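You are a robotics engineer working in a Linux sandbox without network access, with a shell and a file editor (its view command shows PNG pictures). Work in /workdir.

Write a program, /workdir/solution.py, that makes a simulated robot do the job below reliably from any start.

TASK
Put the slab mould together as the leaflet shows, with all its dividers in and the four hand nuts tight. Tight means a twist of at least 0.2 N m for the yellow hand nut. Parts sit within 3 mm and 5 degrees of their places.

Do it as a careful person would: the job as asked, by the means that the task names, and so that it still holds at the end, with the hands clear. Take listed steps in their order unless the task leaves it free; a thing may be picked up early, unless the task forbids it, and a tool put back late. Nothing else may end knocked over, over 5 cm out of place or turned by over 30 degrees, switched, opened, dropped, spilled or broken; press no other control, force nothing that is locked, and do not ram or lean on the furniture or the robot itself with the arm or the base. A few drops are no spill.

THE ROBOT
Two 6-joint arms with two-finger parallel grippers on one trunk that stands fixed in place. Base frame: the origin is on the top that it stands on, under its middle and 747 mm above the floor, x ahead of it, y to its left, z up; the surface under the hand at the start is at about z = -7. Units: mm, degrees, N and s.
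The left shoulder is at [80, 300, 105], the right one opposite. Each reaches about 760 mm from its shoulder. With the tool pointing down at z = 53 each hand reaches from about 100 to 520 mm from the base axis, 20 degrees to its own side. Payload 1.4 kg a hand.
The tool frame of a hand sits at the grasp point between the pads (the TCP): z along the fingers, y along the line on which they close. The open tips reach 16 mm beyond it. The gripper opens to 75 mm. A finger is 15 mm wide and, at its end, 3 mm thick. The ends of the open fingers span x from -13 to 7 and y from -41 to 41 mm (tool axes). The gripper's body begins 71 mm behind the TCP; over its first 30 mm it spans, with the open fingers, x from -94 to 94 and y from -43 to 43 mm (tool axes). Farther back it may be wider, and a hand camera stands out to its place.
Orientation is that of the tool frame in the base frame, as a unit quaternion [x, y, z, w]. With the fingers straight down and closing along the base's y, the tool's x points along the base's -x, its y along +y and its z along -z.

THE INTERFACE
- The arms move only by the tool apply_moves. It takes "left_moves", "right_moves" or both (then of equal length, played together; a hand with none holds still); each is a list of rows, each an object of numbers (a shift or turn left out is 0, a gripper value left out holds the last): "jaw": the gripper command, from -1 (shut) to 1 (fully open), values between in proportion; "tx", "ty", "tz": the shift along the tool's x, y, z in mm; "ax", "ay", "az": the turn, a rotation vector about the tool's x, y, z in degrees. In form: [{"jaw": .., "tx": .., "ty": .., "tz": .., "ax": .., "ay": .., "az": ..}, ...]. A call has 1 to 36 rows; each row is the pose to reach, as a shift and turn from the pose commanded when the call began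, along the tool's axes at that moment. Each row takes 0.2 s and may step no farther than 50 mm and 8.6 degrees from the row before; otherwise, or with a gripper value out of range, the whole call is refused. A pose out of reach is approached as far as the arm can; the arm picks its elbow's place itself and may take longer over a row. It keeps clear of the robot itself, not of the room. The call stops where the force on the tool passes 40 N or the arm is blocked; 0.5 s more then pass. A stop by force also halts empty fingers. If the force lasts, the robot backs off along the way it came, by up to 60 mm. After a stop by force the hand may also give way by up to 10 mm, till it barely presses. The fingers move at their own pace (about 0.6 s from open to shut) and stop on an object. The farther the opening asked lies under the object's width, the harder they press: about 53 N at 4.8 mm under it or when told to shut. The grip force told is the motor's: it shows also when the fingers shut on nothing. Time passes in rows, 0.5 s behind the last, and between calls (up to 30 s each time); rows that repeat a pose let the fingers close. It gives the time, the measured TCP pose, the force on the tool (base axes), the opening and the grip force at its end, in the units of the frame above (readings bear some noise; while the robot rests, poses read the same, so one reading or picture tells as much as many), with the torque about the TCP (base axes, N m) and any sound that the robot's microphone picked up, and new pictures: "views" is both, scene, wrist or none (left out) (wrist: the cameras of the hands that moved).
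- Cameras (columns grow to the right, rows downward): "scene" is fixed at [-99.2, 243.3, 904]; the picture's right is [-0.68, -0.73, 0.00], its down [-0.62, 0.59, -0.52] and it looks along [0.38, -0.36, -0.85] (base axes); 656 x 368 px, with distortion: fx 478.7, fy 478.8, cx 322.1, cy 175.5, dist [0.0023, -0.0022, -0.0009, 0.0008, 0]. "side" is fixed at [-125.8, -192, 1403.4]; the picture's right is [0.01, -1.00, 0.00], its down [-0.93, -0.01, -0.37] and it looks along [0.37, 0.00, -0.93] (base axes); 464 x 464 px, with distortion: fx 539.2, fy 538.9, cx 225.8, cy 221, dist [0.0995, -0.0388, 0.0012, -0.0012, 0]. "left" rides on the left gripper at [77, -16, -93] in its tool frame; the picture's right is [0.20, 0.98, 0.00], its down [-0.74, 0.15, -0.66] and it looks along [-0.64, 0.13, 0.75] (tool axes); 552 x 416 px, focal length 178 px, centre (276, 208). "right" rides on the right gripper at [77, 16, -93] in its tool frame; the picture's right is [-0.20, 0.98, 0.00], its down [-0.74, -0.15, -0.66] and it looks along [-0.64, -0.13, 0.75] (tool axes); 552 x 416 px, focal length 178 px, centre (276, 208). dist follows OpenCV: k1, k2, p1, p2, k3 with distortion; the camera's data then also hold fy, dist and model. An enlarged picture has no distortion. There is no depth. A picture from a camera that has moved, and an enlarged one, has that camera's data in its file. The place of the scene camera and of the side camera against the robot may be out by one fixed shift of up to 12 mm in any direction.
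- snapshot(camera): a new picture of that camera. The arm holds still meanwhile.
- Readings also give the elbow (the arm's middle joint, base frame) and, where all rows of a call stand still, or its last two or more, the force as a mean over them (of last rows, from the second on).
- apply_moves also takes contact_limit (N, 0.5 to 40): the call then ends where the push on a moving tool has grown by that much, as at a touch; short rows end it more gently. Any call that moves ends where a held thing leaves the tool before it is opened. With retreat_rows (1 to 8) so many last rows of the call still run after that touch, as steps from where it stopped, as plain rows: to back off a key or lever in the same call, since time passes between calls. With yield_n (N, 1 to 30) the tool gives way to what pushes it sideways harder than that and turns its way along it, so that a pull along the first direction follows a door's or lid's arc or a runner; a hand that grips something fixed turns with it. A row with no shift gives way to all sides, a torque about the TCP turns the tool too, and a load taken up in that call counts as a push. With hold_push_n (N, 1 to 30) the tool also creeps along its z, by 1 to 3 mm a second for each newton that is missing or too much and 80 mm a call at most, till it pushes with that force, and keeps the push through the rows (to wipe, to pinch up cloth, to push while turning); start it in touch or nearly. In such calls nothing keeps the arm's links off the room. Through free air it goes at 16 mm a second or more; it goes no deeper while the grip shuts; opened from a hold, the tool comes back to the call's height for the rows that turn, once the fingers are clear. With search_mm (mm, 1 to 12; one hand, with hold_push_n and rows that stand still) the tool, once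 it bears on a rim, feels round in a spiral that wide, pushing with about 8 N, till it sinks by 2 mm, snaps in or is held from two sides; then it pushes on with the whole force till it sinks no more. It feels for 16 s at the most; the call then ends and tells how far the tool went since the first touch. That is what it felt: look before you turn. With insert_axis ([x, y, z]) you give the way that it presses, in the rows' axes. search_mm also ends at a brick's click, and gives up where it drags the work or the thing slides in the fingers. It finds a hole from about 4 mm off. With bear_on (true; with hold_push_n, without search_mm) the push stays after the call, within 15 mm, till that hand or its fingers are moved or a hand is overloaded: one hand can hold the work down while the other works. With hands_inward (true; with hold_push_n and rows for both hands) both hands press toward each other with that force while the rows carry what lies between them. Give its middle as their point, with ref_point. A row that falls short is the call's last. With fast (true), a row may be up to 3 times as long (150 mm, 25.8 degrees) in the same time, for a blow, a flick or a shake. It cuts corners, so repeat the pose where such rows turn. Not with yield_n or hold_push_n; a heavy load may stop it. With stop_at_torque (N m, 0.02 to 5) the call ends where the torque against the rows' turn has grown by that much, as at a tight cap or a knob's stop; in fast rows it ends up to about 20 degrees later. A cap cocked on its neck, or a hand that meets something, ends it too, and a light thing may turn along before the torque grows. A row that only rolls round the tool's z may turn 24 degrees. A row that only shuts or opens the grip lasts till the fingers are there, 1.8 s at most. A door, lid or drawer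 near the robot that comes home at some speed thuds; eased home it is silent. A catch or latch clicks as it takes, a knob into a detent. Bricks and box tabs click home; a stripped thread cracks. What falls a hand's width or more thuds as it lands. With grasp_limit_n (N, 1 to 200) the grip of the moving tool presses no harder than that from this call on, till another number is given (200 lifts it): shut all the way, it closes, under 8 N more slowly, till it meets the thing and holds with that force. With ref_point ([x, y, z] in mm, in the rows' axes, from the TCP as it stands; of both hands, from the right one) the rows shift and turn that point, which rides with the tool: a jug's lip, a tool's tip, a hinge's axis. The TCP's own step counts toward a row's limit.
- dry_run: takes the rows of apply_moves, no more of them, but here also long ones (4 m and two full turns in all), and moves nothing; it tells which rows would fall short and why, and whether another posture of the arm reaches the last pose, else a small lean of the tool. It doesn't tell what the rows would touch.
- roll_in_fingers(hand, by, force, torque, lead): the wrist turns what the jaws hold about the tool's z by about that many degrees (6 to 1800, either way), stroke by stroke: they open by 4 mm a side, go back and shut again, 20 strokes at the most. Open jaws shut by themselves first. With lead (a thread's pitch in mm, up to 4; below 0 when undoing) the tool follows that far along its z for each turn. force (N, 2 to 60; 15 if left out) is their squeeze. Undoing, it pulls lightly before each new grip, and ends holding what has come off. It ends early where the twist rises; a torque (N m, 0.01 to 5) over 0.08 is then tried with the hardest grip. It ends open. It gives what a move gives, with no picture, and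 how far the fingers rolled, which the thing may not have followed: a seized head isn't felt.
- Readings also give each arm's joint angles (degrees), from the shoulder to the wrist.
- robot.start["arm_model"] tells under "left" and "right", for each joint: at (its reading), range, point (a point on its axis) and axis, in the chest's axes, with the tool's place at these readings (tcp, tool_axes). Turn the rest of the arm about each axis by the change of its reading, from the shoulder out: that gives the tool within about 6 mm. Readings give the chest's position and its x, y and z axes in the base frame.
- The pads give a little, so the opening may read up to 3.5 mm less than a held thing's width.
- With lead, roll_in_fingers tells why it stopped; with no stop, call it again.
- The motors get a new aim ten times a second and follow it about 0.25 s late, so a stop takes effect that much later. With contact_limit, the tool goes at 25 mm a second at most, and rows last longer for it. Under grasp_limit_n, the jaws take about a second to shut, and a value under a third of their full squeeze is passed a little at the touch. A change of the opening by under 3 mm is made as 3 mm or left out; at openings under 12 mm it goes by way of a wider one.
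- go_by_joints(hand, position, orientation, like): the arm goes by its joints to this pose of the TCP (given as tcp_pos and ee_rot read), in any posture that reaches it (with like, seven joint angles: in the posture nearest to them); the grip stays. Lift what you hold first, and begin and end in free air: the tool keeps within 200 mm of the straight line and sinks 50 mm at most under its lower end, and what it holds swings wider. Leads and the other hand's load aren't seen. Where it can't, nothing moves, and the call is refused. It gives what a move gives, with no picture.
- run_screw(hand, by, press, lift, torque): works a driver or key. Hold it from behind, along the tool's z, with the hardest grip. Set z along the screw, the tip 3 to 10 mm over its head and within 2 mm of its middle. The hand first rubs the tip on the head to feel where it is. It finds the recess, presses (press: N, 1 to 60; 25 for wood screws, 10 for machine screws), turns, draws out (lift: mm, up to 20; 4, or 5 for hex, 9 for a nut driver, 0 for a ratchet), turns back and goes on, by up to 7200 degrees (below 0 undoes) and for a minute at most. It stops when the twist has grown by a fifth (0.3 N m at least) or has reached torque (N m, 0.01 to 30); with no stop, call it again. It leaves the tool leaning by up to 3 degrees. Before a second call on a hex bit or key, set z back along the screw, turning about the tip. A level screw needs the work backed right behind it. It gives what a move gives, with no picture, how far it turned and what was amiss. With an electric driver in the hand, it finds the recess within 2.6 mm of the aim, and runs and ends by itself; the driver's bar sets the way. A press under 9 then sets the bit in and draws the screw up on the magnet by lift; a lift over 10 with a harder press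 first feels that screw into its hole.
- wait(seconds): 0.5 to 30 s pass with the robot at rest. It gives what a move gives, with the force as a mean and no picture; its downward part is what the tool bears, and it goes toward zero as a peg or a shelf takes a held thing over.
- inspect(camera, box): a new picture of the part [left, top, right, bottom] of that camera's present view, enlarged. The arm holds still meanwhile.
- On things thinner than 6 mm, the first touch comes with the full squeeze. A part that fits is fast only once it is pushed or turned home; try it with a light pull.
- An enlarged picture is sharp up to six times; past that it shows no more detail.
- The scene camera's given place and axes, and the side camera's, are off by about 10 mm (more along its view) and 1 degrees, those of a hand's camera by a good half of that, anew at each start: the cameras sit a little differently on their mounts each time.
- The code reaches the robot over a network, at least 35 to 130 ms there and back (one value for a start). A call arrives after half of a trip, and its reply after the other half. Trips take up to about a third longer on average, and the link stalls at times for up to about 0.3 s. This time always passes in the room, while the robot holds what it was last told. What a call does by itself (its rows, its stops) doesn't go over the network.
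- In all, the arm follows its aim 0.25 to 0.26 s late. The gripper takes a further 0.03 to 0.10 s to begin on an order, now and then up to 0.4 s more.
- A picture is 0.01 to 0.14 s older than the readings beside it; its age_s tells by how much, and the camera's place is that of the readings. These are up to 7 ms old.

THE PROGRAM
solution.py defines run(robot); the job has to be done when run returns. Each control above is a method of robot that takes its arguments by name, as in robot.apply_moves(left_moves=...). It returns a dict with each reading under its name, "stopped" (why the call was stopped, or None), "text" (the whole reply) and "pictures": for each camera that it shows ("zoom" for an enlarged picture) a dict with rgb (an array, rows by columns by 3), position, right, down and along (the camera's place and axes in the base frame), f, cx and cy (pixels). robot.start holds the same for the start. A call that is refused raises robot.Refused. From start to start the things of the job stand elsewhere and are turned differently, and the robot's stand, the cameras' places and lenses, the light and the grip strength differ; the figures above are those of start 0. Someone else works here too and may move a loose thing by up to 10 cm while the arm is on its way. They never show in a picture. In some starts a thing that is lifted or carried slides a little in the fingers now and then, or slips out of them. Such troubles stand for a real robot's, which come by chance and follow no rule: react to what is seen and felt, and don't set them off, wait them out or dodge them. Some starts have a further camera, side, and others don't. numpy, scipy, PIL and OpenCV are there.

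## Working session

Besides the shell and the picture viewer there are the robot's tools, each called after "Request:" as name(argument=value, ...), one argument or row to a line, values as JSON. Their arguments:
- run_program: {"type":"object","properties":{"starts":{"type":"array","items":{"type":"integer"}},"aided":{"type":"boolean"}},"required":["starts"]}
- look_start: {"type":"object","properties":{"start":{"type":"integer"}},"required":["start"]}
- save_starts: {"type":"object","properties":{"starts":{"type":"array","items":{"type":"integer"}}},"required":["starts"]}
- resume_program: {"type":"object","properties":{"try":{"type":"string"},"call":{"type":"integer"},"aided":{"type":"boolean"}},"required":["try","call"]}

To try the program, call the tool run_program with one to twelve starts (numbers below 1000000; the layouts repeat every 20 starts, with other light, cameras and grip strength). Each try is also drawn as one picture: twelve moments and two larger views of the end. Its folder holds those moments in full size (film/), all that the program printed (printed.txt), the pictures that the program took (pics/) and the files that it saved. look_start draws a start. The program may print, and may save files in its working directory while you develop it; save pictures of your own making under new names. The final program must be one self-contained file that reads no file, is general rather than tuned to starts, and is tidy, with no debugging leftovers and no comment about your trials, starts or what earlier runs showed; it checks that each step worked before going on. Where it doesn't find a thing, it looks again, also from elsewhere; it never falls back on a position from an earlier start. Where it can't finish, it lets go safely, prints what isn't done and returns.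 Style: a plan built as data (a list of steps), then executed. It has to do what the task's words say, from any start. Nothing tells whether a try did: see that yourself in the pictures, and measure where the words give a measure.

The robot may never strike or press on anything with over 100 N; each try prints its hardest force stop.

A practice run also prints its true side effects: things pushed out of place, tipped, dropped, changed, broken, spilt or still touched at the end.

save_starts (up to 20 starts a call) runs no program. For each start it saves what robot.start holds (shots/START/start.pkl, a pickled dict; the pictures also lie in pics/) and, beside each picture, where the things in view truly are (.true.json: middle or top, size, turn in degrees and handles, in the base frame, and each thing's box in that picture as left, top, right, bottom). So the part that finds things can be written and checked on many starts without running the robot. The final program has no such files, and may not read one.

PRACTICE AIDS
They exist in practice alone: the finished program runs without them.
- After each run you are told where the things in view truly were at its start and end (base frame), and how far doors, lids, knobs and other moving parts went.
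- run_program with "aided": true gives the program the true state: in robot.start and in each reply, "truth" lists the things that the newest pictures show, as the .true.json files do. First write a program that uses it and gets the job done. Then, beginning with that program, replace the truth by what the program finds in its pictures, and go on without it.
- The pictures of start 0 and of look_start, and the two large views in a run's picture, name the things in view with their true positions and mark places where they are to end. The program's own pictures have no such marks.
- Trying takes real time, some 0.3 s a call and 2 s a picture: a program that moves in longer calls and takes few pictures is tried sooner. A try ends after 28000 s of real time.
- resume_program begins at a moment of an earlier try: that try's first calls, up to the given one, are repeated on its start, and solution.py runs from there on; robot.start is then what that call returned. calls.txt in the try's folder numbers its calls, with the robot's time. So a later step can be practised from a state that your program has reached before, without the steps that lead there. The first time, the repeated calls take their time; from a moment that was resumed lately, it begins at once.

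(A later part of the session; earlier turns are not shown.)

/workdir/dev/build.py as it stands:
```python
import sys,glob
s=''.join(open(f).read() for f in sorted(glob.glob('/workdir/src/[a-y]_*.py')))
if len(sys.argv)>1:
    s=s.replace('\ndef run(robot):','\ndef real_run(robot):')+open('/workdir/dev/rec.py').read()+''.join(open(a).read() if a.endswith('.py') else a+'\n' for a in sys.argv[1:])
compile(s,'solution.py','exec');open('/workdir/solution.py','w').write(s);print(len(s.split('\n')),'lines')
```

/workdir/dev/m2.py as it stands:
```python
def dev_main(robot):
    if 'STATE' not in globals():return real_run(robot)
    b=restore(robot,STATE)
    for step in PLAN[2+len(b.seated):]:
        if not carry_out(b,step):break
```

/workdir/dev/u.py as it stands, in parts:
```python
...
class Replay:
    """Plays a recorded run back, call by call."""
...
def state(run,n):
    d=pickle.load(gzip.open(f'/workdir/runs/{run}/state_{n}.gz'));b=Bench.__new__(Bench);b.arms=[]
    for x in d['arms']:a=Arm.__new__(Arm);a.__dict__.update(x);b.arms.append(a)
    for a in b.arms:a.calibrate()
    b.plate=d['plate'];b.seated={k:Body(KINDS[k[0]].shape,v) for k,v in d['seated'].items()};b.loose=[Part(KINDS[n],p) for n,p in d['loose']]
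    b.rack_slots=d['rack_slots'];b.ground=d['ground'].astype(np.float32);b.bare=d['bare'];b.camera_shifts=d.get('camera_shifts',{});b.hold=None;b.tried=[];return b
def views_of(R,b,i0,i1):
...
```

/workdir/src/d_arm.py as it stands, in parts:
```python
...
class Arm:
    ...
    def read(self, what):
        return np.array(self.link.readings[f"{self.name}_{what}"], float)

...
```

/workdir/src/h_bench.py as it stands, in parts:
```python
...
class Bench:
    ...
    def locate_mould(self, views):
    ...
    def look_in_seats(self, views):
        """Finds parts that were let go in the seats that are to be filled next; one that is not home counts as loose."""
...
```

```bash
cd /workdir && grep -E "FAIL|SKEW|rror" tmp/p0.txt tmp/p1.txt; wc -l tmp/p0.txt tmp/p1.txt
```

```text
tmp/p0.txt:start0 2 SKEW[ 0.  0. 20.]l43>(170,40)r7 11 s
tmp/p0.txt:start0 3 SKEW[ 0.  0. 20.]l43>(170,40)r7 11 s
tmp/p0.txt:start16 1 SKEW[ 0.  0. 20.]l37>(170,-170)r7 12 s
tmp/p0.txt:start16 2 SKEW[ 0.  0. 20.]l37>(170,-170)r7 12 s
tmp/p0.txt:start16 3 SKEW[ 0.  0. 20.]l37>(170,-170)r7 12 s
tmp/p0.txt:start18 1 SKEW[ 6.  1. 20.]l43>(140,550)l7 10 s
tmp/p1.txt:start43 1 SKEW[ -6.   1. -20.]l37>(170,-200)r7 90 s
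tmp/p1.txt:start43 2 SKEW[-6.  0. -0.]l-20>(170,280)r30 50 s
tmp/p1.txt:start43 3 SKEW[-6.  0. -0.]l37>(170,550)l15>(140,-140)r7 141 s
tmp/p1.txt:start5 1 SKEW[ 0.  0. -8.]r7@35>(440,10)l15 SKEW[ -6. -10.   0.]l43>(140,550)l0 SKEW[ 6.  1. 20.]l43>(140,550)l7 143 s
tmp/p1.txt:start5 2 SKEW[ 6.  1. 20.]l43>(140,550)l7 SKEW[-3. -5.  0.]l43>(140,550)l7 16 s
tmp/p1.txt:start5 3 SKEW[ 0.  0. -8.]r7@70>(140,220)l7 SKEW[  6. -10.  -0.]l37>(200,430)l7 SKEW[-6. -1. 20.]l37>(200,430)l15 153 s
  30 tmp/p0.txt
  29 tmp/p1.txt
  59 total
```

```bash
cd /workdir && sleep 20; python3 dev/build.py dev/m2.py && ls runs/018_start43/*.gz | head -30 | tr '\n' ' ' && time python3 dev/fake.py runs/018_start43/state_$(ls runs/018_start43 | grep state_ | sed 's/state_//;s/.gz//' | sort -n | head -1).gz 2>&1 | tail -20; grep -E "TROUBLE|mould at" runs/018_start*/notes.txt | cut -c1-170
```

```text
2208 lines
runs/018_start43/state_1050.gz runs/018_start43/state_1108.gz runs/018_start43/state_1164.gz runs/018_start43/state_1207.gz runs/018_start43/state_1259.gz runs/018_start43/state_1312.gz runs/018_start43/state_140.gz runs/018_start43/state_209.gz runs/018_start43/state_545.gz runs/018_start43/state_605.gz runs/018_start43/state_679.gz runs/018_start43/state_757.gz runs/018_start43/state_816.gz runs/018_start43/state_874.gz runs/018_start43/state_932.gz runs/018_start43/state_991.gz end take the hands away 808
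runs/018_start41/notes.txt:140 ! mould at 0.98 0.86 [0.69 0.22 0.04 0.19 0.03 0.31]
runs/018_start41/notes.txt:1208 ! TROUBLE 1124.8 the hand nut is not where it was
runs/018_start41/notes.txt:1274 ! mould at 0.81 0.51 [ 0.21  1.03  0.03 -0.28 -0.17  0.03]
runs/018_start41/notes.txt:1277 ! TROUBLE 1197.5 the hand nut is not where it was
runs/018_start41/notes.txt:1343 ! mould at 0.85 0.59 [ 0.68 -0.44  0.07  0.1  -0.21  0.09]
runs/018_start41/notes.txt:1346 ! TROUBLE 1271.2 the hand nut is not where it was
runs/018_start41/notes.txt:1412 ! mould at 0.88 0.74 [-1.28 -0.95  0.24 -0.19  0.03 -0.13]
runs/018_start41/notes.txt:1415 ! TROUBLE 1343.0 the hand nut is not where it was
runs/018_start41/notes.txt:1481 ! mould at 0.85 0.61 [ 0.39  0.34 -0.29 -0.07  0.1   0.06]
runs/018_start41/notes.txt:1484 ! TROUBLE 1414.4 the hand nut is not where it was
runs/018_start43/notes.txt:140 ! mould at 0.99 0.9 [0.02 0.48 0.47 0.14 0.07 0.02]
runs/018_start43/notes.txt:1312 ! TROUBLE 1336.7 no way was found to bring a hand nut to its seat
runs/018_start43/notes.txt:1378 ! mould at 0.88 0.79 [-0.51 -0.23 -0.24 -0.08  0.08  0.01]
runs/018_start43/notes.txt:1378 ! TROUBLE 1406.2 no way was found to bring a hand nut to its seat
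runs/018_start43/notes.txt:1442 ! mould at 0.85 0.61 [ 0.97 -0.54 -0.59 -0.17 -0.53  0.29]
runs/018_start43/notes.txt:1442 ! TROUBLE 1471.4 no way was found to bring a hand nut to its seat
runs/018_start43/notes.txt:1506 ! mould at 0.88 0.66 [-0.66  0.91 -0.3   0.07  0.04 -0.26]
runs/018_start43/notes.txt:1506 ! TROUBLE 1536.3 no way was found to bring a hand nut to its seat
runs/018_start43/notes.txt:1570 ! mould at 0.84 0.78 [ 0.3  -0.01  0.28 -0.2  -0.08  0.1 ]
runs/018_start43/notes.txt:1570 ! TROUBLE 1600.1 no way was found to bring a hand nut to its seat
runs/018_start47/notes.txt:140 ! mould at 0.99 0.9 [-0.1  -0.35  0.22  0.12  0.02  0.07]
runs/018_start47/notes.txt:1755 ! TROUBLE 1906.9 stopped in row 3 (left hand): the held thing left the tool; the commanded pose is now the measured one
runs/018_start47/notes.txt:1821 ! mould at 0.81 0.7 [-0.05  0.88 -0.5  -0.12 -0.16  0.3 ]
runs/018_start49/notes.txt:140 ! mould at 0.95 0.97 [-0.12  0.16  0.24  0.1   0.15 -0.04]
runs/018_start50/notes.txt:140 ! mould at 0.93 0.96 [ 0.11  0.32 -0.01  0.09 -0.09  0.01]
runs/018_start50/notes.txt:1444 ! TROUBLE 1659.5 stopped in row 12 (left hand): the held thing left the tool; the commanded pose is now the measured one
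runs/018_start50/notes.txt:1510 ! mould at 0.88 0.67 [ 0.82  1.82 -0.46  0.09 -0.01  0.27]
runs/018_start51/notes.txt:146 ! mould at 0.96 0.86 [-0.12  0.15  0.26  0.17  0.11 -0.02]
runs/018_start51/notes.txt:1761 ! TROUBLE 1927.7 stopped in row 3 (left hand): the held thing left the tool; the commanded pose is now the measured one
runs/018_start51/notes.txt:1827 ! mould at 0.79 0.57 [ 0.26  0.32 -0.06 -0.13 -0.19  0.47]
runs/018_start53/notes.txt:140 ! mould at 0.93 0.82 [ 0.1  -0.08  0.49  0.35  0.02 -0.05]
runs/018_start53/notes.txt:1076 ! TROUBLE 1079.4 out of reach
runs/018_start53/notes.txt:1150 ! mould at 0.84 0.75 [ 0.09 -0.77 -0.87  0.18 -0.11  0.  ]
runs/018_start53/notes.txt:1159 ! TROUBLE 1193.0 out of reach
runs/018_start53/notes.txt:1233 ! mould at 0.82 0.7 [ 0.23  0.11 -0.14 -0.02 -0.09 -0.03]
runs/018_start53/notes.txt:1242 ! TROUBLE 1306.8 out of reach
runs/018_start53/notes.txt:1316 ! mould at 0.84 0.62 [-0.05 -0.15 -0.87 -0.03 -0.22  0.1 ]
runs/018_start53/notes.txt:1325 ! TROUBLE 1418.8 out of reach
runs/018_start53/notes.txt:1399 ! mould at 0.82 0.64 [-0.5   0.66 -0.08  0.29 -0.1  -0.17]
runs/018_start53/notes.txt:1408 ! TROUBLE 1530.5 out of reach
runs/018_start59/notes.txt:140 ! mould at 0.93 0.91 [ 0.79 -0.71 -0.1  -0.01 -0.13  0.08]
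runs/018_start59/notes.txt:200 ! TROUBLE 239.2 no way was found to bring a long wall to its seat
runs/018_start59/notes.txt:266 ! mould at 0.94 0.87 [-2.5   1.91  0.53 -0.28 -0.02 -0.08]
runs/018_start59/notes.txt:266 ! TROUBLE 333.0 no way was found to bring a long wall to its seat
runs/018_start59/notes.txt:330 ! mould at 0.9 0.85 [ 0.95  0.24  0.86 -0.02 -0.12 -0.05]
runs/018_start59/notes.txt:330 ! TROUBLE 419.3 no way was found to bring a long wall to its seat
runs/018_start59/notes.txt:394 ! mould at 0.89 0.79 [ 0.16 -0.19  0.22  0.16  0.02 -0.01]
runs/018_start59/notes.txt:741 ! TROUBLE 843.0 the long divider does not go into its seat
runs/018_start59/notes.txt:815 ! mould at 0.82 0.55 [ 1.16 -0.8  -0.13 -0.38  0.07  0.2 ]
runs/018_start59/notes.txt:1451 ! TROUBLE 1487.1 out of reach
runs/018_start59/notes.txt:1516 ! mould at 0.82 0.75 [ 0.83  0.15 -0.28 -0.15  0.04 -0.07]
runs/018_start59/notes.txt:1521 ! TROUBLE 1564.5 out of reach
runs/018_start59/notes.txt:1587 ! mould at 0.82 0.82 [-0.09 -0.27  0.08 -0.05 -0.01  0.06]
runs/018_start59/notes.txt:2222 ! TROUBLE 2539.3 stopped in row 3 (left hand): the held thing left the tool; the commanded pose is now the measured one
runs/018_start59/notes.txt:2288 ! mould at 0.83 0.77 [ 0.03  0.87  0.06 -0.1  -0.01  0.09]
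real	1m32.462s
user	1m30.111s
sys	0m1.916s
```

```bash
cd /workdir && cat > tmp/t.py <<'EOF'
import sys;sys.argv=['x'];__name__='x'
exec(open('/workdir/dev/pl.py').read())
def note(*a):print('   ',*[np.round(x,2) if isinstance(x,(float,np.ndarray)) else x for x in a])
def states(run):return sorted(int(x.split('_')[-1][:-3]) for x in glob.glob(f'runs/{run}/state_*.gz'))
for run,n in (('018_start41',140),('018_start49',140),('018_start41',1274),('018_start43',1378),('018_start53',1150),('018_start59',266),('018_start59',815),('018_start59',1516)):
    s=max(x for x in states(run) if x<=n);b=state(run,s);V=views_of(Replay(run),b,n-70,n)[-40:]
    if b.seated:b.seated.popitem()
    print(run,n,len(b.seated));b.loose=[];t=time.time();b.locate_mould(V);b.look_in_seats(V);print('  ->',len(b.seated),len(b.loose),round(time.time()-t))
EOF
python3 tmp/t.py
```

```text
018_start41 140 0
    ! mould at 0.98 0.89 [-0.71  0.94  0.15  0.22  0.11 -0.18]
    ! in seat long wall 0 0.23 249 [  0.91  -0.01 -23.05   0.91  -0.42   0.2 ]
    ! in seat long wall 1 0.16 249 [-1.98  4.6  38.15  3.58  0.95 -0.14]
  -> 0 0 3
018_start49 140 0
    ! mould at 0.95 0.97 [ 0.1   0.07  0.19  0.07  0.16 -0.02]
    ! in seat long wall 0 0.26 341 [ 0.52 -1.09 19.1   2.17 -0.37  0.31]
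    ! in seat long wall 1 0.32 421 [ -0.9    0.82 -12.05  -0.17   0.55  -0.14]
  -> 0 0 3
018_start41 1274 13
    ! mould at 0.82 0.6 [ 0.9   0.49 -0.1  -0.22 -0.13  0.28]
    ! in seat hand nut 1 0.14 57 [-0.9  -0.16 -7.35  3.71 -0.83  2.15]
    ! in seat hand nut 2 0.93 310 [-0.05 -0.41 -0.45  0.34  1.17 22.89]
    ! in seat hand nut 3 0.16 66 [-0.04  1.03 -4.4  -0.86 -0.38 20.04]
  -> 14 0 1
018_start43 1378 14
    ! mould at 0.88 0.77 [-0.32  0.05 -0.07 -0.13  0.05  0.02]
    ! in seat hand nut 2 0.95 381 [-0.19 -0.68 -0.13  0.3   0.99 25.25]
    ! in seat hand nut 3 0.11 56 [ 0.64 -1.19 -0.63  2.28  3.36  0.03]
  -> 15 0 1
018_start53 1150 14
    ! mould at 0.84 0.64 [ 0.15 -0.65 -0.68 -0.01 -0.07  0.01]
    ! in seat hand nut 0 0.96 367 [  0.1   -0.27   0.09  -0.17  -1.03 -20.57]
    ! in seat hand nut 2 0.16 64 [-0.29 -0.64 -4.89  3.92 -0.22  2.04]
  -> 15 0 1
018_start59 266 0
    ! mould at 0.8 0.76 [-2.57  1.81 -0.09 -0.17 -0.07 -0.12]
    ! in seat long wall 0 0.94 1525 [ 0.52 -0.46  1.05 -0.64 -0.07  0.02]
    ! in seat long wall 1 0.2 328 [-0.14 -1.85  3.02 -1.24  0.07 -0.01]
  -> 1 0 4
018_start59 815 3
    ! mould at 0.73 0.67 [-1.19 -0.73  0.36 -0.15 -0.09  0.01]
    ! in seat short wall 0 0.91 758 [ 1.56 -0.65 -0.28 -0.41 -0.25 -0.03]
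  -> 4 0 1
018_start59 1516 14
    ! mould at 0.8 0.62 [ 1.94 -0.64 -0.83  0.04 -0.21  0.12]
    ! in seat hand nut 2 0.95 371 [ 0.3  -0.46  0.1   0.11  1.28 17.11]
    ! in seat hand nut 3 0.17 63 [ 0.09  0.26 -6.24  1.63 -0.27 -4.55]
  -> 15 0 1
```

Request:
run_program(
  starts=[60,61,62,63,64,65,66,68,72,73,76,78],
)

```text
start 60: the program ran to its end; ended at 1305 s after 1252 calls; force stops 0; side effects: none; picture: runs/021_start60/film.png
truly, at the start (base frame, mm): long mould wall middle [295.0, -516.0, 31.0], turned -8.0 degrees; short mould wall middle [307.0, -432.0, 31.0], turned -8.0 degrees; long mould wall middle [301.0, -474.0, 31.0], turned -8.0 degrees; short mould wall middle [462.0, -169.0, 23.0], turned -88.0 degrees; long divider middle [352.0, 179.0, 26.0], turned -1.0 degrees; long divider middle [352.0, 147.0, 26.0], turned -1.0 degrees; short divider middle [352.0, 115.0, 26.0], turned -1.0 degrees; short divider middle [351.0, 83.0, 26.0], turned -1.0 degrees; short divider middle [351.0, 51.0, 26.0], turned -1.0 degrees; short divider middle [351.0, 19.0, 26.0], turned -1.0 degrees; clamp bar middle [344.0, -581.0, 5.0], turned -3.0 degrees; clamp bar middle [309.0, -671.0, 5.0], turned 168.0 degrees; yellow hand nut middle [656.0, 122.0, 5.0], turned 48.0 degrees; yellow hand nut middle [534.0, 135.0, 5.0], turned -132.0 degrees; yellow hand nut middle [102.0, 86.0, 5.0], turned 29.0 degrees; yellow hand nut middle [166.0, 179.0, 5.0], turned -8.0 degrees
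truly, at the end (base frame, mm): long mould wall middle [290.0, -37.0, 35.0], turned -92.0 degrees; short mould wall middle [372.0, -156.0, 35.0], turned -2.0 degrees; long mould wall middle [463.0, -44.0, 35.0], turned 88.0 degrees; short mould wall middle [381.0, 75.0, 35.0], turned 178.0 degrees; long divider middle [349.0, -39.0, 38.0], turned -92.0 degrees; long divider middle [403.0, -41.0, 38.0], turned -92.0 degrees; short divider middle [379.0, 26.0, 38.0], turned -2.0 degrees; short divider middle [377.0, -18.0, 38.0], turned -2.0 degrees; short divider middle [374.0, -106.0, 38.0], turned -2.0 degrees; short divider middle [375.0, -62.0, 38.0], turned -2.0 degrees; clamp bar middle [463.0, -44.0, 65.0], turned 88.0 degrees; clamp bar middle [290.0, -37.0, 65.0], turned -92.0 degrees; yellow hand nut middle [656.0, 122.0, 5.0], turned 48.0 degrees; yellow hand nut middle [534.0, 135.0, 5.0], turned -132.0 degrees; yellow hand nut middle [457.0, -184.0, 83.0], turned 156.0 degrees; yellow hand nut middle [179.0, 183.0, 5.0], turned -9.0 degrees
put in hand nut 2: the right arm fell short
put in hand nut 2: the mould is not to be seen
put in hand nut 2: the mould is not to be seen
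put in hand nut 2: the mould is not to be seen
put in hand nut 2: the mould is not to be seen
Not done: put in hand nut 2; put in hand nut 3; put in hand nut 4; tighten hand nut 1; tighten hand nut 4; tighten hand nut 2; tighten hand nut 3; check that hand nut 3 is still tight; check that hand nut 4 is still tight; check that hand nut 1 is still tight; check that hand nut 2 is still tight; take the hands away.
real s 1806 cpu 91 calls 1252

start 61: the program ran to its end; ended at 2341 s after 1926 calls; force stops 0; side effects: none; picture: runs/021_start61/film.png
truly, at the start (base frame, mm): long mould wall middle [305.0, -269.0, 29.0], turned 0.0 degrees; short mould wall middle [467.0, 105.0, 21.0], turned 90.0 degrees; long mould wall middle [305.0, -227.0, 29.0], turned 0.0 degrees; short mould wall middle [306.0, -143.0, 29.0], turned 0.0 degrees; long divider middle [352.0, 454.0, 24.0], turned 13.0 degrees; long divider middle [360.0, 423.0, 24.0], turned 13.0 degrees; short divider middle [367.0, 392.0, 24.0], turned 13.0 degrees; short divider middle [374.0, 360.0, 24.0], turned 13.0 degrees; short divider middle [381.0, 329.0, 24.0], turned 13.0 degrees; short divider middle [388.0, 298.0, 24.0], turned 13.0 degrees; clamp bar middle [295.0, -342.0, 3.0], turned -4.0 degrees; clamp bar middle [379.0, -419.0, 3.0], turned -174.0 degrees; yellow hand nut middle [581.0, 492.0, 3.0], turned 19.0 degrees; yellow hand nut middle [554.0, 403.0, 3.0], turned -152.0 degrees; yellow hand nut middle [393.0, 604.0, 3.0], turned 134.0 degrees; yellow hand nut middle [354.0, 556.0, 3.0], turned -3.0 degrees
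truly, at the end (base frame, mm): long mould wall middle [218.0, 73.0, 33.0], turned -90.0 degrees; short mould wall middle [307.0, 189.0, 33.0], turned 180.0 degrees; long mould wall middle [392.0, 73.0, 33.0], turned 90.0 degrees; short mould wall middle [305.0, -43.0, 33.0], turned 0.0 degrees; long divider middle [278.0, 73.0, 36.0], turned -90.0 degrees; long divider middle [332.0, 73.0, 36.0], turned -90.0 degrees; short divider middle [306.0, 95.0, 36.0], turned 0.0 degrees; short divider middle [306.0, 139.0, 36.0], turned 0.0 degrees; short divider middle [305.0, 51.0, 36.0], turned 0.0 degrees; short divider middle [305.0, 6.0, 36.0], turned 0.0 degrees; clamp bar middle [219.0, 73.0, 62.0], turned 90.0 degrees; clamp bar middle [391.0, 72.0, 62.0], turned -90.0 degrees; yellow hand nut middle [391.0, -67.0, 75.0], turned 3.0 degrees; yellow hand nut middle [393.0, 211.0, 75.0], turned -37.0 degrees; yellow hand nut middle [218.0, -65.0, 75.0], turned 146.0 degrees; yellow hand nut middle [220.0, 213.0, 75.0], turned -144.0 degrees
put in long wall 2: the right hand lost what it held
put in hand nut 3: no clear way for the left arm
put in hand nut 4: the hand nut is not where it was
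The slab mould is together and its four hand nuts are tight.
real s 4716 cpu 139 calls 1926

start 62: the program ran to its end; ended at 2460 s after 2078 calls; force stops 0; side effects: none; picture: runs/021_start62/film.png
truly, at the start (base frame, mm): long mould wall middle [332.0, -410.0, 25.0], turned 2.0 degrees; short mould wall middle [329.0, -326.0, 25.0], turned 2.0 degrees; long mould wall middle [331.0, -368.0, 25.0], turned 2.0 degrees; short mould wall middle [327.0, -284.0, 25.0], turned 2.0 degrees; long divider middle [311.0, 335.0, 21.0], turned 36.0 degrees; long divider middle [330.0, 309.0, 21.0], turned 36.0 degrees; short divider middle [348.0, 283.0, 21.0], turned 36.0 degrees; short divider middle [367.0, 257.0, 21.0], turned 36.0 degrees; short divider middle [386.0, 231.0, 21.0], turned 36.0 degrees; short divider middle [404.0, 205.0, 21.0], turned 36.0 degrees; clamp bar middle [373.0, -621.0, -1.0], turned 175.0 degrees; clamp bar middle [385.0, -496.0, -1.0], turned -4.0 degrees; yellow hand nut middle [643.0, 308.0, 0.0], turned 31.0 degrees; yellow hand nut middle [571.0, 209.0, 0.0], turned -161.0 degrees; yellow hand nut middle [508.0, 339.0, 0.0], turned -26.0 degrees; yellow hand nut middle [159.0, 466.0, 0.0], turned 87.0 degrees
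truly, at the end (base frame, mm): long mould wall middle [211.0, -64.0, 29.0], turned -91.0 degrees; short mould wall middle [296.0, -181.0, 29.0], turned -1.0 degrees; long mould wall middle [384.0, -66.0, 29.0], turned 89.0 degrees; short mould wall middle [299.0, 51.0, 29.0], turned 179.0 degrees; long divider middle [324.0, -65.0, 33.0], turned -91.0 degrees; long divider middle [270.0, -65.0, 33.0], turned -91.0 degrees; short divider middle [298.0, 1.0, 33.0], turned -1.0 degrees; short divider middle [298.0, -43.0, 33.0], turned -1.0 degrees; short divider middle [297.0, -87.0, 33.0], turned -1.0 degrees; short divider middle [297.0, -131.0, 33.0], turned -1.0 degrees; clamp bar middle [211.0, -63.0, 59.0], turned -91.0 degrees; clamp bar middle [385.0, -65.0, 59.0], turned 89.0 degrees; yellow hand nut middle [209.0, -203.0, 71.0], turned 49.0 degrees; yellow hand nut middle [382.0, -205.0, 71.0], turned -144.0 degrees; yellow hand nut middle [213.0, 75.0, 71.0], turned 12.0 degrees; yellow hand nut middle [386.0, 73.0, 71.0], turned 128.0 degrees
put in hand nut 3: the hand nut is not where it was
The slab mould is together and its four hand nuts are tight.
real s 4692 cpu 137 calls 2078

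start 63: the program ran to its end; ended at 1368 s after 1302 calls; force stops 0; side effects: none; picture: runs/021_start63/film.png
truly, at the start (base frame, mm): long mould wall middle [338.0, -291.0, 24.0], turned 2.0 degrees; short mould wall middle [457.0, -342.0, 16.0], turned 173.0 degrees; long mould wall middle [336.0, -249.0, 24.0], turned 2.0 degrees; short mould wall middle [333.0, -165.0, 24.0], turned 2.0 degrees; long divider middle [311.0, 451.0, 19.0], turned 5.0 degrees; long divider middle [313.0, 420.0, 19.0], turned 5.0 degrees; short divider middle [316.0, 388.0, 19.0], turned 5.0 degrees; short divider middle [319.0, 356.0, 19.0], turned 5.0 degrees; short divider middle [322.0, 324.0, 19.0], turned 5.0 degrees; short divider middle [324.0, 292.0, 19.0], turned 5.0 degrees; clamp bar middle [390.0, -503.0, -2.0], turned 165.0 degrees; clamp bar middle [367.0, -401.0, -2.0], turned -1.0 degrees; yellow hand nut middle [401.0, 519.0, -2.0], turned -130.0 degrees; yellow hand nut middle [158.0, 514.0, -2.0], turned -147.0 degrees; yellow hand nut middle [611.0, 316.0, -2.0], turned 92.0 degrees; yellow hand nut middle [465.0, 517.0, -2.0], turned 111.0 degrees
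truly, at the end (base frame, mm): long mould wall middle [382.0, 47.0, 28.0], turned 90.0 degrees; short mould wall middle [295.0, 162.0, 28.0], turned -180.0 degrees; long mould wall middle [208.0, 46.0, 28.0], turned -90.0 degrees; short mould wall middle [294.0, -69.0, 28.0], turned 0.0 degrees; long divider middle [267.0, 46.0, 31.0], turned -90.0 degrees; long divider middle [321.0, 46.0, 31.0], turned -90.0 degrees; short divider middle [294.0, -20.0, 31.0], turned 1.0 degrees; short divider middle [295.0, 112.0, 31.0], turned 0.0 degrees; short divider middle [295.0, 68.0, 31.0], turned 0.0 degrees; short divider middle [294.0, 24.0, 31.0], turned 0.0 degrees; clamp bar middle [381.0, 46.0, 58.0], turned -90.0 degrees; clamp bar middle [209.0, 47.0, 58.0], turned 90.0 degrees; yellow hand nut middle [209.0, -93.0, 76.0], turned -89.0 degrees; yellow hand nut middle [209.0, 185.0, 76.0], turned 54.0 degrees; yellow hand nut middle [611.0, 316.0, -2.0], turned 92.0 degrees; yellow hand nut middle [382.0, 185.0, 76.0], turned -170.0 degrees
put in hand nut 4: the hand nut is not where it was
put in hand nut 4: no way was found to bring a hand nut to its seat
put in hand nut 4: no loose hand nut is to be seen
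put in hand nut 4: no loose hand nut is to be seen
put in hand nut 4: no loose hand nut is to be seen
Not done: put in hand nut 4; tighten hand nut 1; tighten hand nut 4; tighten hand nut 2; tighten hand nut 3; check that hand nut 3 is still tight; check that hand nut 4 is still tight; check that hand nut 1 is still tight; check that hand nut 2 is still tight; take the hands away.
real s 2019 cpu 110 calls 1302

start 64: the program ran to its end; ended at 577 s after 462 calls; force stops 0; side effects: none; picture: runs/021_start64/film.png
truly, at the start (base frame, mm): long mould wall middle [317.0, -490.0, 17.0], turned -180.0 degrees; short mould wall middle [232.0, -272.0, 25.0], turned 6.0 degrees; long mould wall middle [343.0, -139.0, 17.0], turned 93.0 degrees; short mould wall middle [228.0, -230.0, 25.0], turned 6.0 degrees; long divider middle [233.0, 340.0, 21.0], turned -1.0 degrees; long divider middle [233.0, 308.0, 21.0], turned -1.0 degrees; short divider middle [232.0, 276.0, 21.0], turned -1.0 degrees; short divider middle [232.0, 244.0, 21.0], turned -1.0 degrees; short divider middle [231.0, 212.0, 21.0], turned -1.0 degrees; short divider middle [231.0, 180.0, 21.0], turned -1.0 degrees; clamp bar middle [284.0, -434.0, -1.0], turned 2.0 degrees; clamp bar middle [258.0, -542.0, -1.0], turned 5.0 degrees; yellow hand nut middle [275.0, 421.0, 0.0], turned 164.0 degrees; yellow hand nut middle [161.0, 470.0, 0.0], turned 71.0 degrees; yellow hand nut middle [356.0, 199.0, 0.0], turned -81.0 degrees; yellow hand nut middle [333.0, 387.0, 0.0], turned -86.0 degrees
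truly, at the end (base frame, mm): long mould wall middle [317.0, -490.0, 17.0], turned -180.0 degrees; short mould wall middle [232.0, -272.0, 25.0], turned 6.0 degrees; long mould wall middle [276.0, -21.0, 29.0], turned 92.0 degrees; short mould wall middle [228.0, -230.0, 25.0], turned 6.0 degrees; long divider middle [233.0, 340.0, 21.0], turned -1.0 degrees; long divider middle [233.0, 308.0, 21.0], turned -1.0 degrees; short divider middle [232.0, 276.0, 21.0], turned -1.0 degrees; short divider middle [232.0, 244.0, 21.0], turned -1.0 degrees; short divider middle [231.0, 212.0, 21.0], turned -1.0 degrees; short divider middle [231.0, 180.0, 21.0], turned -1.0 degrees; clamp bar middle [284.0, -434.0, -1.0], turned 2.0 degrees; clamp bar middle [258.0, -542.0, -1.0], turned 5.0 degrees; yellow hand nut middle [275.0, 421.0, 0.0], turned 164.0 degrees; yellow hand nut middle [161.0, 470.0, 0.0], turned 71.0 degrees; yellow hand nut middle [356.0, 199.0, 0.0], turned -81.0 degrees; yellow hand nut middle [333.0, 387.0, 0.0], turned -86.0 degrees
put in long wall 2: no way was found to bring a long wall to its seat
put in long wall 2: no way was found to bring a long wall to its seat
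put in long wall 2: no way was found to bring a long wall to its seat
put in long wall 2: no way was found to bring a long wall to its seat
put in long wall 2: no way was found to bring a long wall to its seat
Not done: put in long wall 2; put in short wall 1; put in short wall 2; put in long divider 1; put in long divider 2; put in short divider 1; put in short divider 2; put in short divider 3; put in short divider 4; put in clamp bar 1; put in clamp bar 2; put in hand nut 1; put in hand nut 2; put in hand nut 3; put in hand nut 4; tighten hand nut 1; tighten hand nut 4; tighten hand nut 2; tighten hand nut 3; check that hand nut 3 is still tight; check that hand nut 4 is still tight; check that hand nut 1 is still tight; check that hand nut 2 is still tight; take the hands away.
real s 660 cpu 111 calls 462

start 65: the program ran to its end; ended at 2170 s after 1889 calls; force stops 0; side effects: none; picture: runs/021_start65/film.png
truly, at the start (base frame, mm): long mould wall middle [214.0, -613.0, 26.0], turned 5.0 degrees; short mould wall middle [455.0, -349.0, 18.0], turned -76.0 degrees; long mould wall middle [210.0, -571.0, 26.0], turned 5.0 degrees; short mould wall middle [203.0, -488.0, 26.0], turned 5.0 degrees; long divider middle [414.0, 113.0, 21.0], turned -1.0 degrees; long divider middle [414.0, 81.0, 21.0], turned -1.0 degrees; short divider middle [414.0, 49.0, 21.0], turned -1.0 degrees; short divider middle [413.0, 17.0, 21.0], turned -1.0 degrees; short divider middle [413.0, -15.0, 21.0], turned -1.0 degrees; short divider middle [413.0, -47.0, 21.0], turned -1.0 degrees; clamp bar middle [317.0, -677.0, 0.0], turned -1.0 degrees; clamp bar middle [245.0, -746.0, 0.0], turned -173.0 degrees; yellow hand nut middle [183.0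, 129.0, 0.0], turned 102.0 degrees; yellow hand nut middle [507.0, 187.0, 0.0], turned 15.0 degrees; yellow hand nut middle [462.0, -132.0, 0.0], turned 87.0 degrees; yellow hand nut middle [572.0, 167.0, 0.0], turned -85.0 degrees
truly, at the end (base frame, mm): long mould wall middle [216.0, -280.0, 30.0], turned -92.0 degrees; short mould wall middle [307.0, -167.0, 30.0], turned 178.0 degrees; long mould wall middle [390.0, -286.0, 30.0], turned 88.0 degrees; short mould wall middle [298.0, -398.0, 30.0], turned -2.0 degrees; long divider middle [275.0, -282.0, 33.0], turned 88.0 degrees; long divider middle [329.0, -284.0, 33.0], turned -92.0 degrees; short divider middle [304.0, -217.0, 33.0], turned -2.0 degrees; short divider middle [300.0, -349.0, 33.0], turned -2.0 degrees; short divider middle [301.0, -305.0, 33.0], turned -2.0 degrees; short divider middle [303.0, -261.0, 33.0], turned -2.0 degrees; clamp bar middle [216.0, -280.0, 60.0], turned 88.0 degrees; clamp bar middle [390.0, -286.0, 60.0], turned -92.0 degrees; yellow hand nut middle [211.0, -419.0, 72.0], turned 93.0 degrees; yellow hand nut middle [221.0, -141.0, 72.0], turned -81.0 degrees; yellow hand nut middle [384.0, -425.0, 72.0], turned 23.0 degrees; yellow hand nut middle [394.0, -147.0, 72.0], turned -58.0 degrees
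put in long divider 1: something keeps the fingers from the long divider
put in short divider 4: something keeps the fingers from the short divider
put in hand nut 3: the hand nut is not where it was
The slab mould is together and its four hand nuts are tight.
real s 4026 cpu 136 calls 1889

start 66: the program ran to its end; ended at 2413 s after 2181 calls; force stops 0; side effects: none; picture: runs/021_start66/film.png
truly, at the start (base frame, mm): long mould wall middle [367.0, -356.0, 25.0], turned -10.0 degrees; short mould wall middle [487.0, -41.0, 17.0], turned -88.0 degrees; long mould wall middle [374.0, -315.0, 25.0], turned -10.0 degrees; short mould wall middle [388.0, -232.0, 25.0], turned -10.0 degrees; long divider middle [428.0, 394.0, 21.0], turned -17.0 degrees; long divider middle [419.0, 364.0, 21.0], turned -17.0 degrees; short divider middle [409.0, 333.0, 21.0], turned -17.0 degrees; short divider middle [400.0, 302.0, 21.0], turned -17.0 degrees; short divider middle [391.0, 272.0, 21.0], turned -17.0 degrees; short divider middle [382.0, 241.0, 21.0], turned -17.0 degrees; clamp bar middle [359.0, -422.0, -1.0], turned -6.0 degrees; clamp bar middle [346.0, -556.0, -1.0], turned 17.0 degrees; yellow hand nut middle [229.0, 323.0, 0.0], turned -174.0 degrees; yellow hand nut middle [649.0, 290.0, 0.0], turned -77.0 degrees; yellow hand nut middle [513.0, 535.0, 0.0], turned -123.0 degrees; yellow hand nut middle [509.0, 149.0, 0.0], turned -175.0 degrees
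truly, at the end (base frame, mm): long mould wall middle [257.0, 1.0, 29.0], turned -96.0 degrees; short mould wall middle [356.0, 107.0, 29.0], turned 174.0 degrees; long mould wall middle [430.0, -17.0, 29.0], turned 84.0 degrees; short mould wall middle [331.0, -123.0, 29.0], turned -6.0 degrees; long divider middle [370.0, -11.0, 33.0], turned -96.0 degrees; long divider middle [316.0, -5.0, 33.0], turned -96.0 degrees; short divider middle [341.0, -30.0, 33.0], turned -6.0 degrees; short divider middle [351.0, 58.0, 33.0], turned -6.0 degrees; short divider middle [336.0, -74.0, 33.0], turned -6.0 degrees; short divider middle [346.0, 14.0, 33.0], turned -6.0 degrees; clamp bar middle [258.0, 1.0, 59.0], turned 84.0 degrees; clamp bar middle [430.0, -17.0, 59.0], turned 84.0 degrees; yellow hand nut middle [444.0, 122.0, 72.0], turned -120.0 degrees; yellow hand nut middle [416.0, -155.0, 72.0], turned 107.0 degrees; yellow hand nut middle [244.0, -137.0, 72.0], turned 162.0 degrees; yellow hand nut middle [272.0, 140.0, 72.0], turned -74.0 degrees
put in long wall 1: the long wall does not go into its seat
The slab mould is together and its four hand nuts are tight.
real s 4782 cpu 144 calls 2181

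start 68: the program ran to its end; ended at 1431 s after 1477 calls; force stops 0; side effects: none; picture: runs/021_start68/film.png
truly, at the start (base frame, mm): long mould wall middle [372.0, -448.0, 22.0], turned 3.0 degrees; short mould wall middle [367.0, -364.0, 22.0], turned 3.0 degrees; long mould wall middle [369.0, -406.0, 22.0], turned 3.0 degrees; short mould wall middle [472.0, -247.0, 14.0], turned -77.0 degrees; long divider middle [392.0, 258.0, 18.0], turned -4.0 degrees; long divider middle [390.0, 226.0, 18.0], turned -4.0 degrees; short divider middle [388.0, 194.0, 18.0], turned -4.0 degrees; short divider middle [386.0, 162.0, 18.0], turned -4.0 degrees; short divider middle [384.0, 130.0, 18.0], turned -4.0 degrees; short divider middle [382.0, 98.0, 18.0], turned -4.0 degrees; clamp bar middle [387.0, -514.0, -4.0], turned 3.0 degrees; clamp bar middle [284.0, -608.0, -4.0], turned 3.0 degrees; yellow hand nut middle [130.0, 181.0, -3.0], turned -6.0 degrees; yellow hand nut middle [409.0, 390.0, -3.0], turned 34.0 degrees; yellow hand nut middle [206.0, 300.0, -3.0], turned 105.0 degrees; yellow hand nut middle [211.0, 350.0, -3.0], turned -161.0 degrees
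truly, at the end (base frame, mm): long mould wall middle [229.0, -86.0, 26.0], turned -94.0 degrees; short mould wall middle [308.0, -207.0, 26.0], turned -4.0 degrees; long mould wall middle [403.0, -98.0, 26.0], turned 86.0 degrees; short mould wall middle [325.0, 23.0, 26.0], turned 176.0 degrees; long divider middle [290.0, -90.0, 30.0], turned -94.0 degrees; long divider middle [344.0, -93.0, 30.0], turned -94.0 degrees; short divider middle [322.0, -26.0, 30.0], turned -4.0 degrees; short divider middle [318.0, -70.0, 30.0], turned -4.0 degrees; short divider middle [312.0, -157.0, 30.0], turned -4.0 degrees; short divider middle [315.0, -114.0, 30.0], turned -4.0 degrees; clamp bar middle [230.0, -86.0, 56.0], turned 86.0 degrees; clamp bar middle [401.0, -98.0, 56.0], turned 86.0 degrees; yellow hand nut middle [128.0, 186.0, -3.0], turned -5.0 degrees; yellow hand nut middle [412.0, 41.0, 74.0], turned -96.0 degrees; yellow hand nut middle [239.0, 53.0, 74.0], turned -25.0 degrees; yellow hand nut middle [150.0, 396.0, -3.0], turned -161.0 degrees
put in short divider 3: the right arm can't reach there
put in hand nut 2: the hand nut is not where it was
put in hand nut 3: the right arm fell short
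put in hand nut 3: the mould is not to be seen
put in hand nut 3: the mould is not to be seen
put in hand nut 3: the mould is not to be seen
put in hand nut 3: the mould is not to be seen
Not done: put in hand nut 3; put in hand nut 4; tighten hand nut 1; tighten hand nut 4; tighten hand nut 2; tighten hand nut 3; check that hand nut 3 is still tight; check that hand nut 4 is still tight; check that hand nut 1 is still tight; check that hand nut 2 is still tight; take the hands away.
real s 2022 cpu 103 calls 1477

start 72: the program ran to its end; ended at 2144 s after 1863 calls; force stops 0; side effects: none; picture: runs/021_start72/film.png
truly, at the start (base frame, mm): long mould wall middle [419.0, -469.0, 25.0], turned 10.0 degrees; short mould wall middle [405.0, -386.0, 25.0], turned 10.0 degrees; long mould wall middle [412.0, -428.0, 25.0], turned 10.0 degrees; short mould wall middle [512.0, -253.0, 17.0], turned -101.0 degrees; long divider middle [333.0, 261.0, 21.0], turned 4.0 degrees; long divider middle [335.0, 230.0, 21.0], turned 4.0 degrees; short divider middle [337.0, 198.0, 21.0], turned 4.0 degrees; short divider middle [340.0, 166.0, 21.0], turned 4.0 degrees; short divider middle [342.0, 134.0, 21.0], turned 4.0 degrees; short divider middle [345.0, 102.0, 21.0], turned 4.0 degrees; clamp bar middle [443.0, -537.0, -1.0], turned 4.0 degrees; clamp bar middle [328.0, -625.0, -1.0], turned -163.0 degrees; yellow hand nut middle [325.0, 362.0, 0.0], turned -167.0 degrees; yellow hand nut middle [510.0, 335.0, 0.0], turned 49.0 degrees; yellow hand nut middle [533.0, 177.0, 0.0], turned -81.0 degrees; yellow hand nut middle [101.0, 139.0, 0.0], turned 177.0 degrees
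truly, at the end (base frame, mm): long mould wall middle [430.0, -125.0, 29.0], turned 97.0 degrees; short mould wall middle [360.0, -251.0, 29.0], turned 8.0 degrees; long mould wall middle [259.0, -148.0, 29.0], turned -83.0 degrees; short mould wall middle [330.0, -22.0, 29.0], turned -172.0 degrees; long divider middle [318.0, -140.0, 33.0], turned -83.0 degrees; long divider middle [371.0, -133.0, 33.0], turned -83.0 degrees; short divider middle [342.0, -115.0, 33.0], turned -173.0 degrees; short divider middle [337.0, -71.0, 33.0], turned 7.0 degrees; short divider middle [353.0, -202.0, 33.0], turned -173.0 degrees; short divider middle [347.0, -159.0, 33.0], turned 7.0 degrees; clamp bar middle [430.0, -126.0, 59.0], turned 97.0 degrees; clamp bar middle [259.0, -148.0, 59.0], turned -82.0 degrees; yellow hand nut middle [240.0, -10.0, 72.0], turned 89.0 degrees; yellow hand nut middle [412.0, 13.0, 72.0], turned 0.0 degrees; yellow hand nut middle [277.0, -286.0, 72.0], turned 147.0 degrees; yellow hand nut middle [448.0, -263.0, 72.0], turned 29.0 degrees
put in hand nut 4: no loose hand nut is to be seen
put in hand nut 4: no loose hand nut is to be seen
put in hand nut 4: no loose hand nut is to be seen
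The slab mould is together and its four hand nuts are tight.
real s 4105 cpu 116 calls 1863

start 73: the program ran to its end; ended at 1397 s after 1383 calls; force stops 0; side effects: none; picture: runs/021_start73/film.png
truly, at the start (base frame, mm): long mould wall middle [316.0, -427.0, 26.0], turned 3.0 degrees; short mould wall middle [311.0, -343.0, 26.0], turned 3.0 degrees; long mould wall middle [314.0, -385.0, 26.0], turned 3.0 degrees; short mould wall middle [309.0, -301.0, 26.0], turned 3.0 degrees; long divider middle [351.0, 279.0, 21.0], turned -3.0 degrees; long divider middle [349.0, 247.0, 21.0], turned -3.0 degrees; short divider middle [347.0, 215.0, 21.0], turned -3.0 degrees; short divider middle [346.0, 183.0, 21.0], turned -3.0 degrees; short divider middle [344.0, 151.0, 21.0], turned -3.0 degrees; short divider middle [343.0, 119.0, 21.0], turned -3.0 degrees; clamp bar middle [334.0, -535.0, 0.0], turned -1.0 degrees; clamp bar middle [351.0, -607.0, 0.0], turned -10.0 degrees; yellow hand nut middle [545.0, 302.0, 0.0], turned -26.0 degrees; yellow hand nut middle [492.0, 317.0, 0.0], turned 6.0 degrees; yellow hand nut middle [574.0, 158.0, 0.0], turned 89.0 degrees; yellow hand nut middle [153.0, 123.0, 0.0], turned 66.0 degrees
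truly, at the end (base frame, mm): long mould wall middle [254.0, 83.0, 30.0], turned -105.0 degrees; short mould wall middle [309.0, -51.0, 30.0], turned -15.0 degrees; long mould wall middle [422.0, 38.0, 30.0], turned 75.0 degrees; short mould wall middle [368.0, 172.0, 30.0], turned 165.0 degrees; long divider middle [312.0, 68.0, 33.0], turned -105.0 degrees; long divider middle [365.0, 54.0, 33.0], turned -105.0 degrees; short divider middle [333.0, 39.0, 33.0], turned -15.0 degrees; short divider middle [355.0, 125.0, 33.0], turned -15.0 degrees; short divider middle [344.0, 82.0, 33.0], turned -15.0 degrees; short divider middle [322.0, -3.0, 33.0], turned 165.0 degrees; clamp bar middle [421.0, 38.0, 60.0], turned 75.0 degrees; clamp bar middle [254.0, 83.0, 60.0], turned 75.0 degrees; yellow hand nut middle [290.0, 217.0, 78.0], turned -111.0 degrees; yellow hand nut middle [457.0, 172.0, 78.0], turned 105.0 degrees; yellow hand nut middle [205.0, 141.0, 0.0], turned 56.0 degrees; yellow hand nut middle [385.0, -97.0, 78.0], turned -81.0 degrees
put in hand nut 4: the right arm fell short
put in hand nut 4: the mould is not to be seen
put in hand nut 4: the mould is not to be seen
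put in hand nut 4: the mould is not to be seen
put in hand nut 4: the mould is not to be seen
Not done: put in hand nut 4; tighten hand nut 1; tighten hand nut 4; tighten hand nut 2; tighten hand nut 3; check that hand nut 3 is still tight; check that hand nut 4 is still tight; check that hand nut 1 is still tight; check that hand nut 2 is still tight; take the hands away.
real s 2040 cpu 91 calls 1383

start 76: the program ran to its end; ended at 112 s after 104 calls; force stops 0; side effects: none; picture: runs/021_start76/film.png
truly, at the start (base frame, mm): long mould wall middle [315.0, -290.0, 27.0], turned -8.0 degrees; short mould wall middle [327.0, -207.0, 27.0], turned -8.0 degrees; long mould wall middle [321.0, -249.0, 27.0], turned -8.0 degrees; short mould wall middle [332.0, -165.0, 27.0], turned -8.0 degrees; long divider middle [352.0, 441.0, 23.0], turned -1.0 degrees; long divider middle [352.0, 409.0, 23.0], turned -1.0 degrees; short divider middle [351.0, 377.0, 23.0], turned -1.0 degrees; short divider middle [351.0, 345.0, 23.0], turned -1.0 degrees; short divider middle [351.0, 313.0, 23.0], turned -1.0 degrees; short divider middle [351.0, 281.0, 23.0], turned -1.0 degrees; clamp bar middle [330.0, -460.0, 1.0], turned -15.0 degrees; clamp bar middle [409.0, -347.0, 1.0], turned -180.0 degrees; yellow hand nut middle [560.0, 331.0, 1.0], turned 56.0 degrees; yellow hand nut middle [529.0, 518.0, 1.0], turned -13.0 degrees; yellow hand nut middle [182.0, 478.0, 1.0], turned -28.0 degrees; yellow hand nut middle [209.0, 385.0, 1.0], turned 93.0 degrees
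truly, at the end (base frame, mm): long mould wall middle [315.0, -290.0, 27.0], turned -8.0 degrees; short mould wall middle [327.0, -207.0, 27.0], turned -8.0 degrees; long mould wall middle [321.0, -249.0, 27.0], turned -8.0 degrees; short mould wall middle [332.0, -165.0, 27.0], turned -8.0 degrees; long divider middle [352.0, 441.0, 23.0], turned -1.0 degrees; long divider middle [352.0, 409.0, 23.0], turned -1.0 degrees; short divider middle [351.0, 377.0, 23.0], turned -1.0 degrees; short divider middle [351.0, 345.0, 23.0], turned -1.0 degrees; short divider middle [351.0, 313.0, 23.0], turned -1.0 degrees; short divider middle [351.0, 281.0, 23.0], turned -1.0 degrees; clamp bar middle [330.0, -460.0, 1.0], turned -15.0 degrees; clamp bar middle [409.0, -347.0, 1.0], turned -180.0 degrees; yellow hand nut middle [560.0, 331.0, 1.0], turned 56.0 degrees; yellow hand nut middle [529.0, 518.0, 1.0], turned -13.0 degrees; yellow hand nut middle [182.0, 478.0, 1.0], turned -28.0 degrees; yellow hand nut middle [209.0, 385.0, 1.0], turned 93.0 degrees
find the base plate and learn the arms' errors: the base plate is not to be seen
find the base plate and learn the arms' errors: the base plate is not to be seen
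find the base plate and learn the arms' errors: the base plate is not to be seen
find the base plate and learn the arms' errors: the base plate is not to be seen
find the base plate and learn the arms' errors: the base plate is not to be seen
Not done: find the base plate and learn the arms' errors; find the parts; put in long wall 1; put in long wall 2; put in short wall 1; put in short wall 2; put in long divider 1; put in long divider 2; put in short divider 1; put in short divider 2; put in short divider 3; put in short divider 4; put in clamp bar 1; put in clamp bar 2; put in hand nut 1; put in hand nut 2; put in hand nut 3; put in hand nut 4; tighten hand nut 1; tighten hand nut 4; tighten hand nut 2; tighten hand nut 3; check that hand nut 3 is still tight; check that hand nut 4 is still tight; check that hand nut 1 is still tight; check that hand nut 2 is still tight; take the hands away.
real s 124 cpu 15 calls 104

start 78: the program ran to its end; ended at 1383 s after 1413 calls; force stops 0; side effects: none; picture: runs/021_start78/film.png
truly, at the start (base frame, mm): long mould wall middle [359.0, -90.0, 26.0], turned -2.0 degrees; short mould wall middle [425.0, 63.0, 18.0], turned 176.0 degrees; long mould wall middle [361.0, -48.0, 26.0], turned -2.0 degrees; short mould wall middle [364.0, 36.0, 26.0], turned -2.0 degrees; long divider middle [390.0, 669.0, 22.0], turned -14.0 degrees; long divider middle [382.0, 638.0, 22.0], turned -14.0 degrees; short divider middle [374.0, 607.0, 22.0], turned -14.0 degrees; short divider middle [367.0, 576.0, 22.0], turned -14.0 degrees; short divider middle [359.0, 545.0, 22.0], turned -14.0 degrees; short divider middle [351.0, 514.0, 22.0], turned -14.0 degrees; clamp bar middle [367.0, -145.0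, 0.0], turned -2.0 degrees; clamp bar middle [419.0, -287.0, 0.0], turned -163.0 degrees; yellow hand nut middle [115.0, 582.0, 1.0], turned -60.0 degrees; yellow hand nut middle [488.0, 434.0, 1.0], turned 11.0 degrees; yellow hand nut middle [432.0, 770.0, 1.0], turned -159.0 degrees; yellow hand nut middle [519.0, 496.0, 1.0], turned -17.0 degrees
truly, at the end (base frame, mm): long mould wall middle [242.0, 258.0, 30.0], turned -92.0 degrees; short mould wall middle [334.0, 370.0, 30.0], turned 178.0 degrees; long mould wall middle [415.0, 251.0, 30.0], turned 88.0 degrees; short mould wall middle [324.0, 139.0, 30.0], turned -2.0 degrees; long divider middle [302.0, 256.0, 34.0], turned -92.0 degrees; long divider middle [356.0, 254.0, 34.0], turned 88.0 degrees; short divider middle [326.0, 189.0, 34.0], turned -2.0 degrees; short divider middle [328.0, 233.0, 34.0], turned -2.0 degrees; short divider middle [332.0, 321.0, 34.0], turned -3.0 degrees; short divider middle [329.0, 276.0, 34.0], turned -2.0 degrees; clamp bar middle [415.0, 251.0, 60.0], turned -93.0 degrees; clamp bar middle [243.0, 259.0, 60.0], turned -92.0 degrees; yellow hand nut middle [421.0, 390.0, 78.0], turned 51.0 degrees; yellow hand nut middle [248.0, 397.0, 78.0], turned 6.0 degrees; yellow hand nut middle [432.0, 770.0, 1.0], turned -159.0 degrees; yellow hand nut middle [409.0, 112.0, 78.0], turned -166.0 degrees
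put in long wall 2: the left hand lost what it held
put in hand nut 3: the left arm can't reach there
put in hand nut 4: the left arm can't reach there
put in hand nut 4: the left arm can't reach there
put in hand nut 4: the left arm can't reach there
put in hand nut 4: the left arm can't reach there
put in hand nut 4: no way was found to bring a hand nut to its seat
Not done: put in hand nut 4; tighten hand nut 1; tighten hand nut 4; tighten hand nut 2; tighten hand nut 3; check that hand nut 3 is still tight; check that hand nut 4 is still tight; check that hand nut 1 is still tight; check that hand nut 2 is still tight; take the hands away.
real s 1932 cpu 146 calls 1413
```

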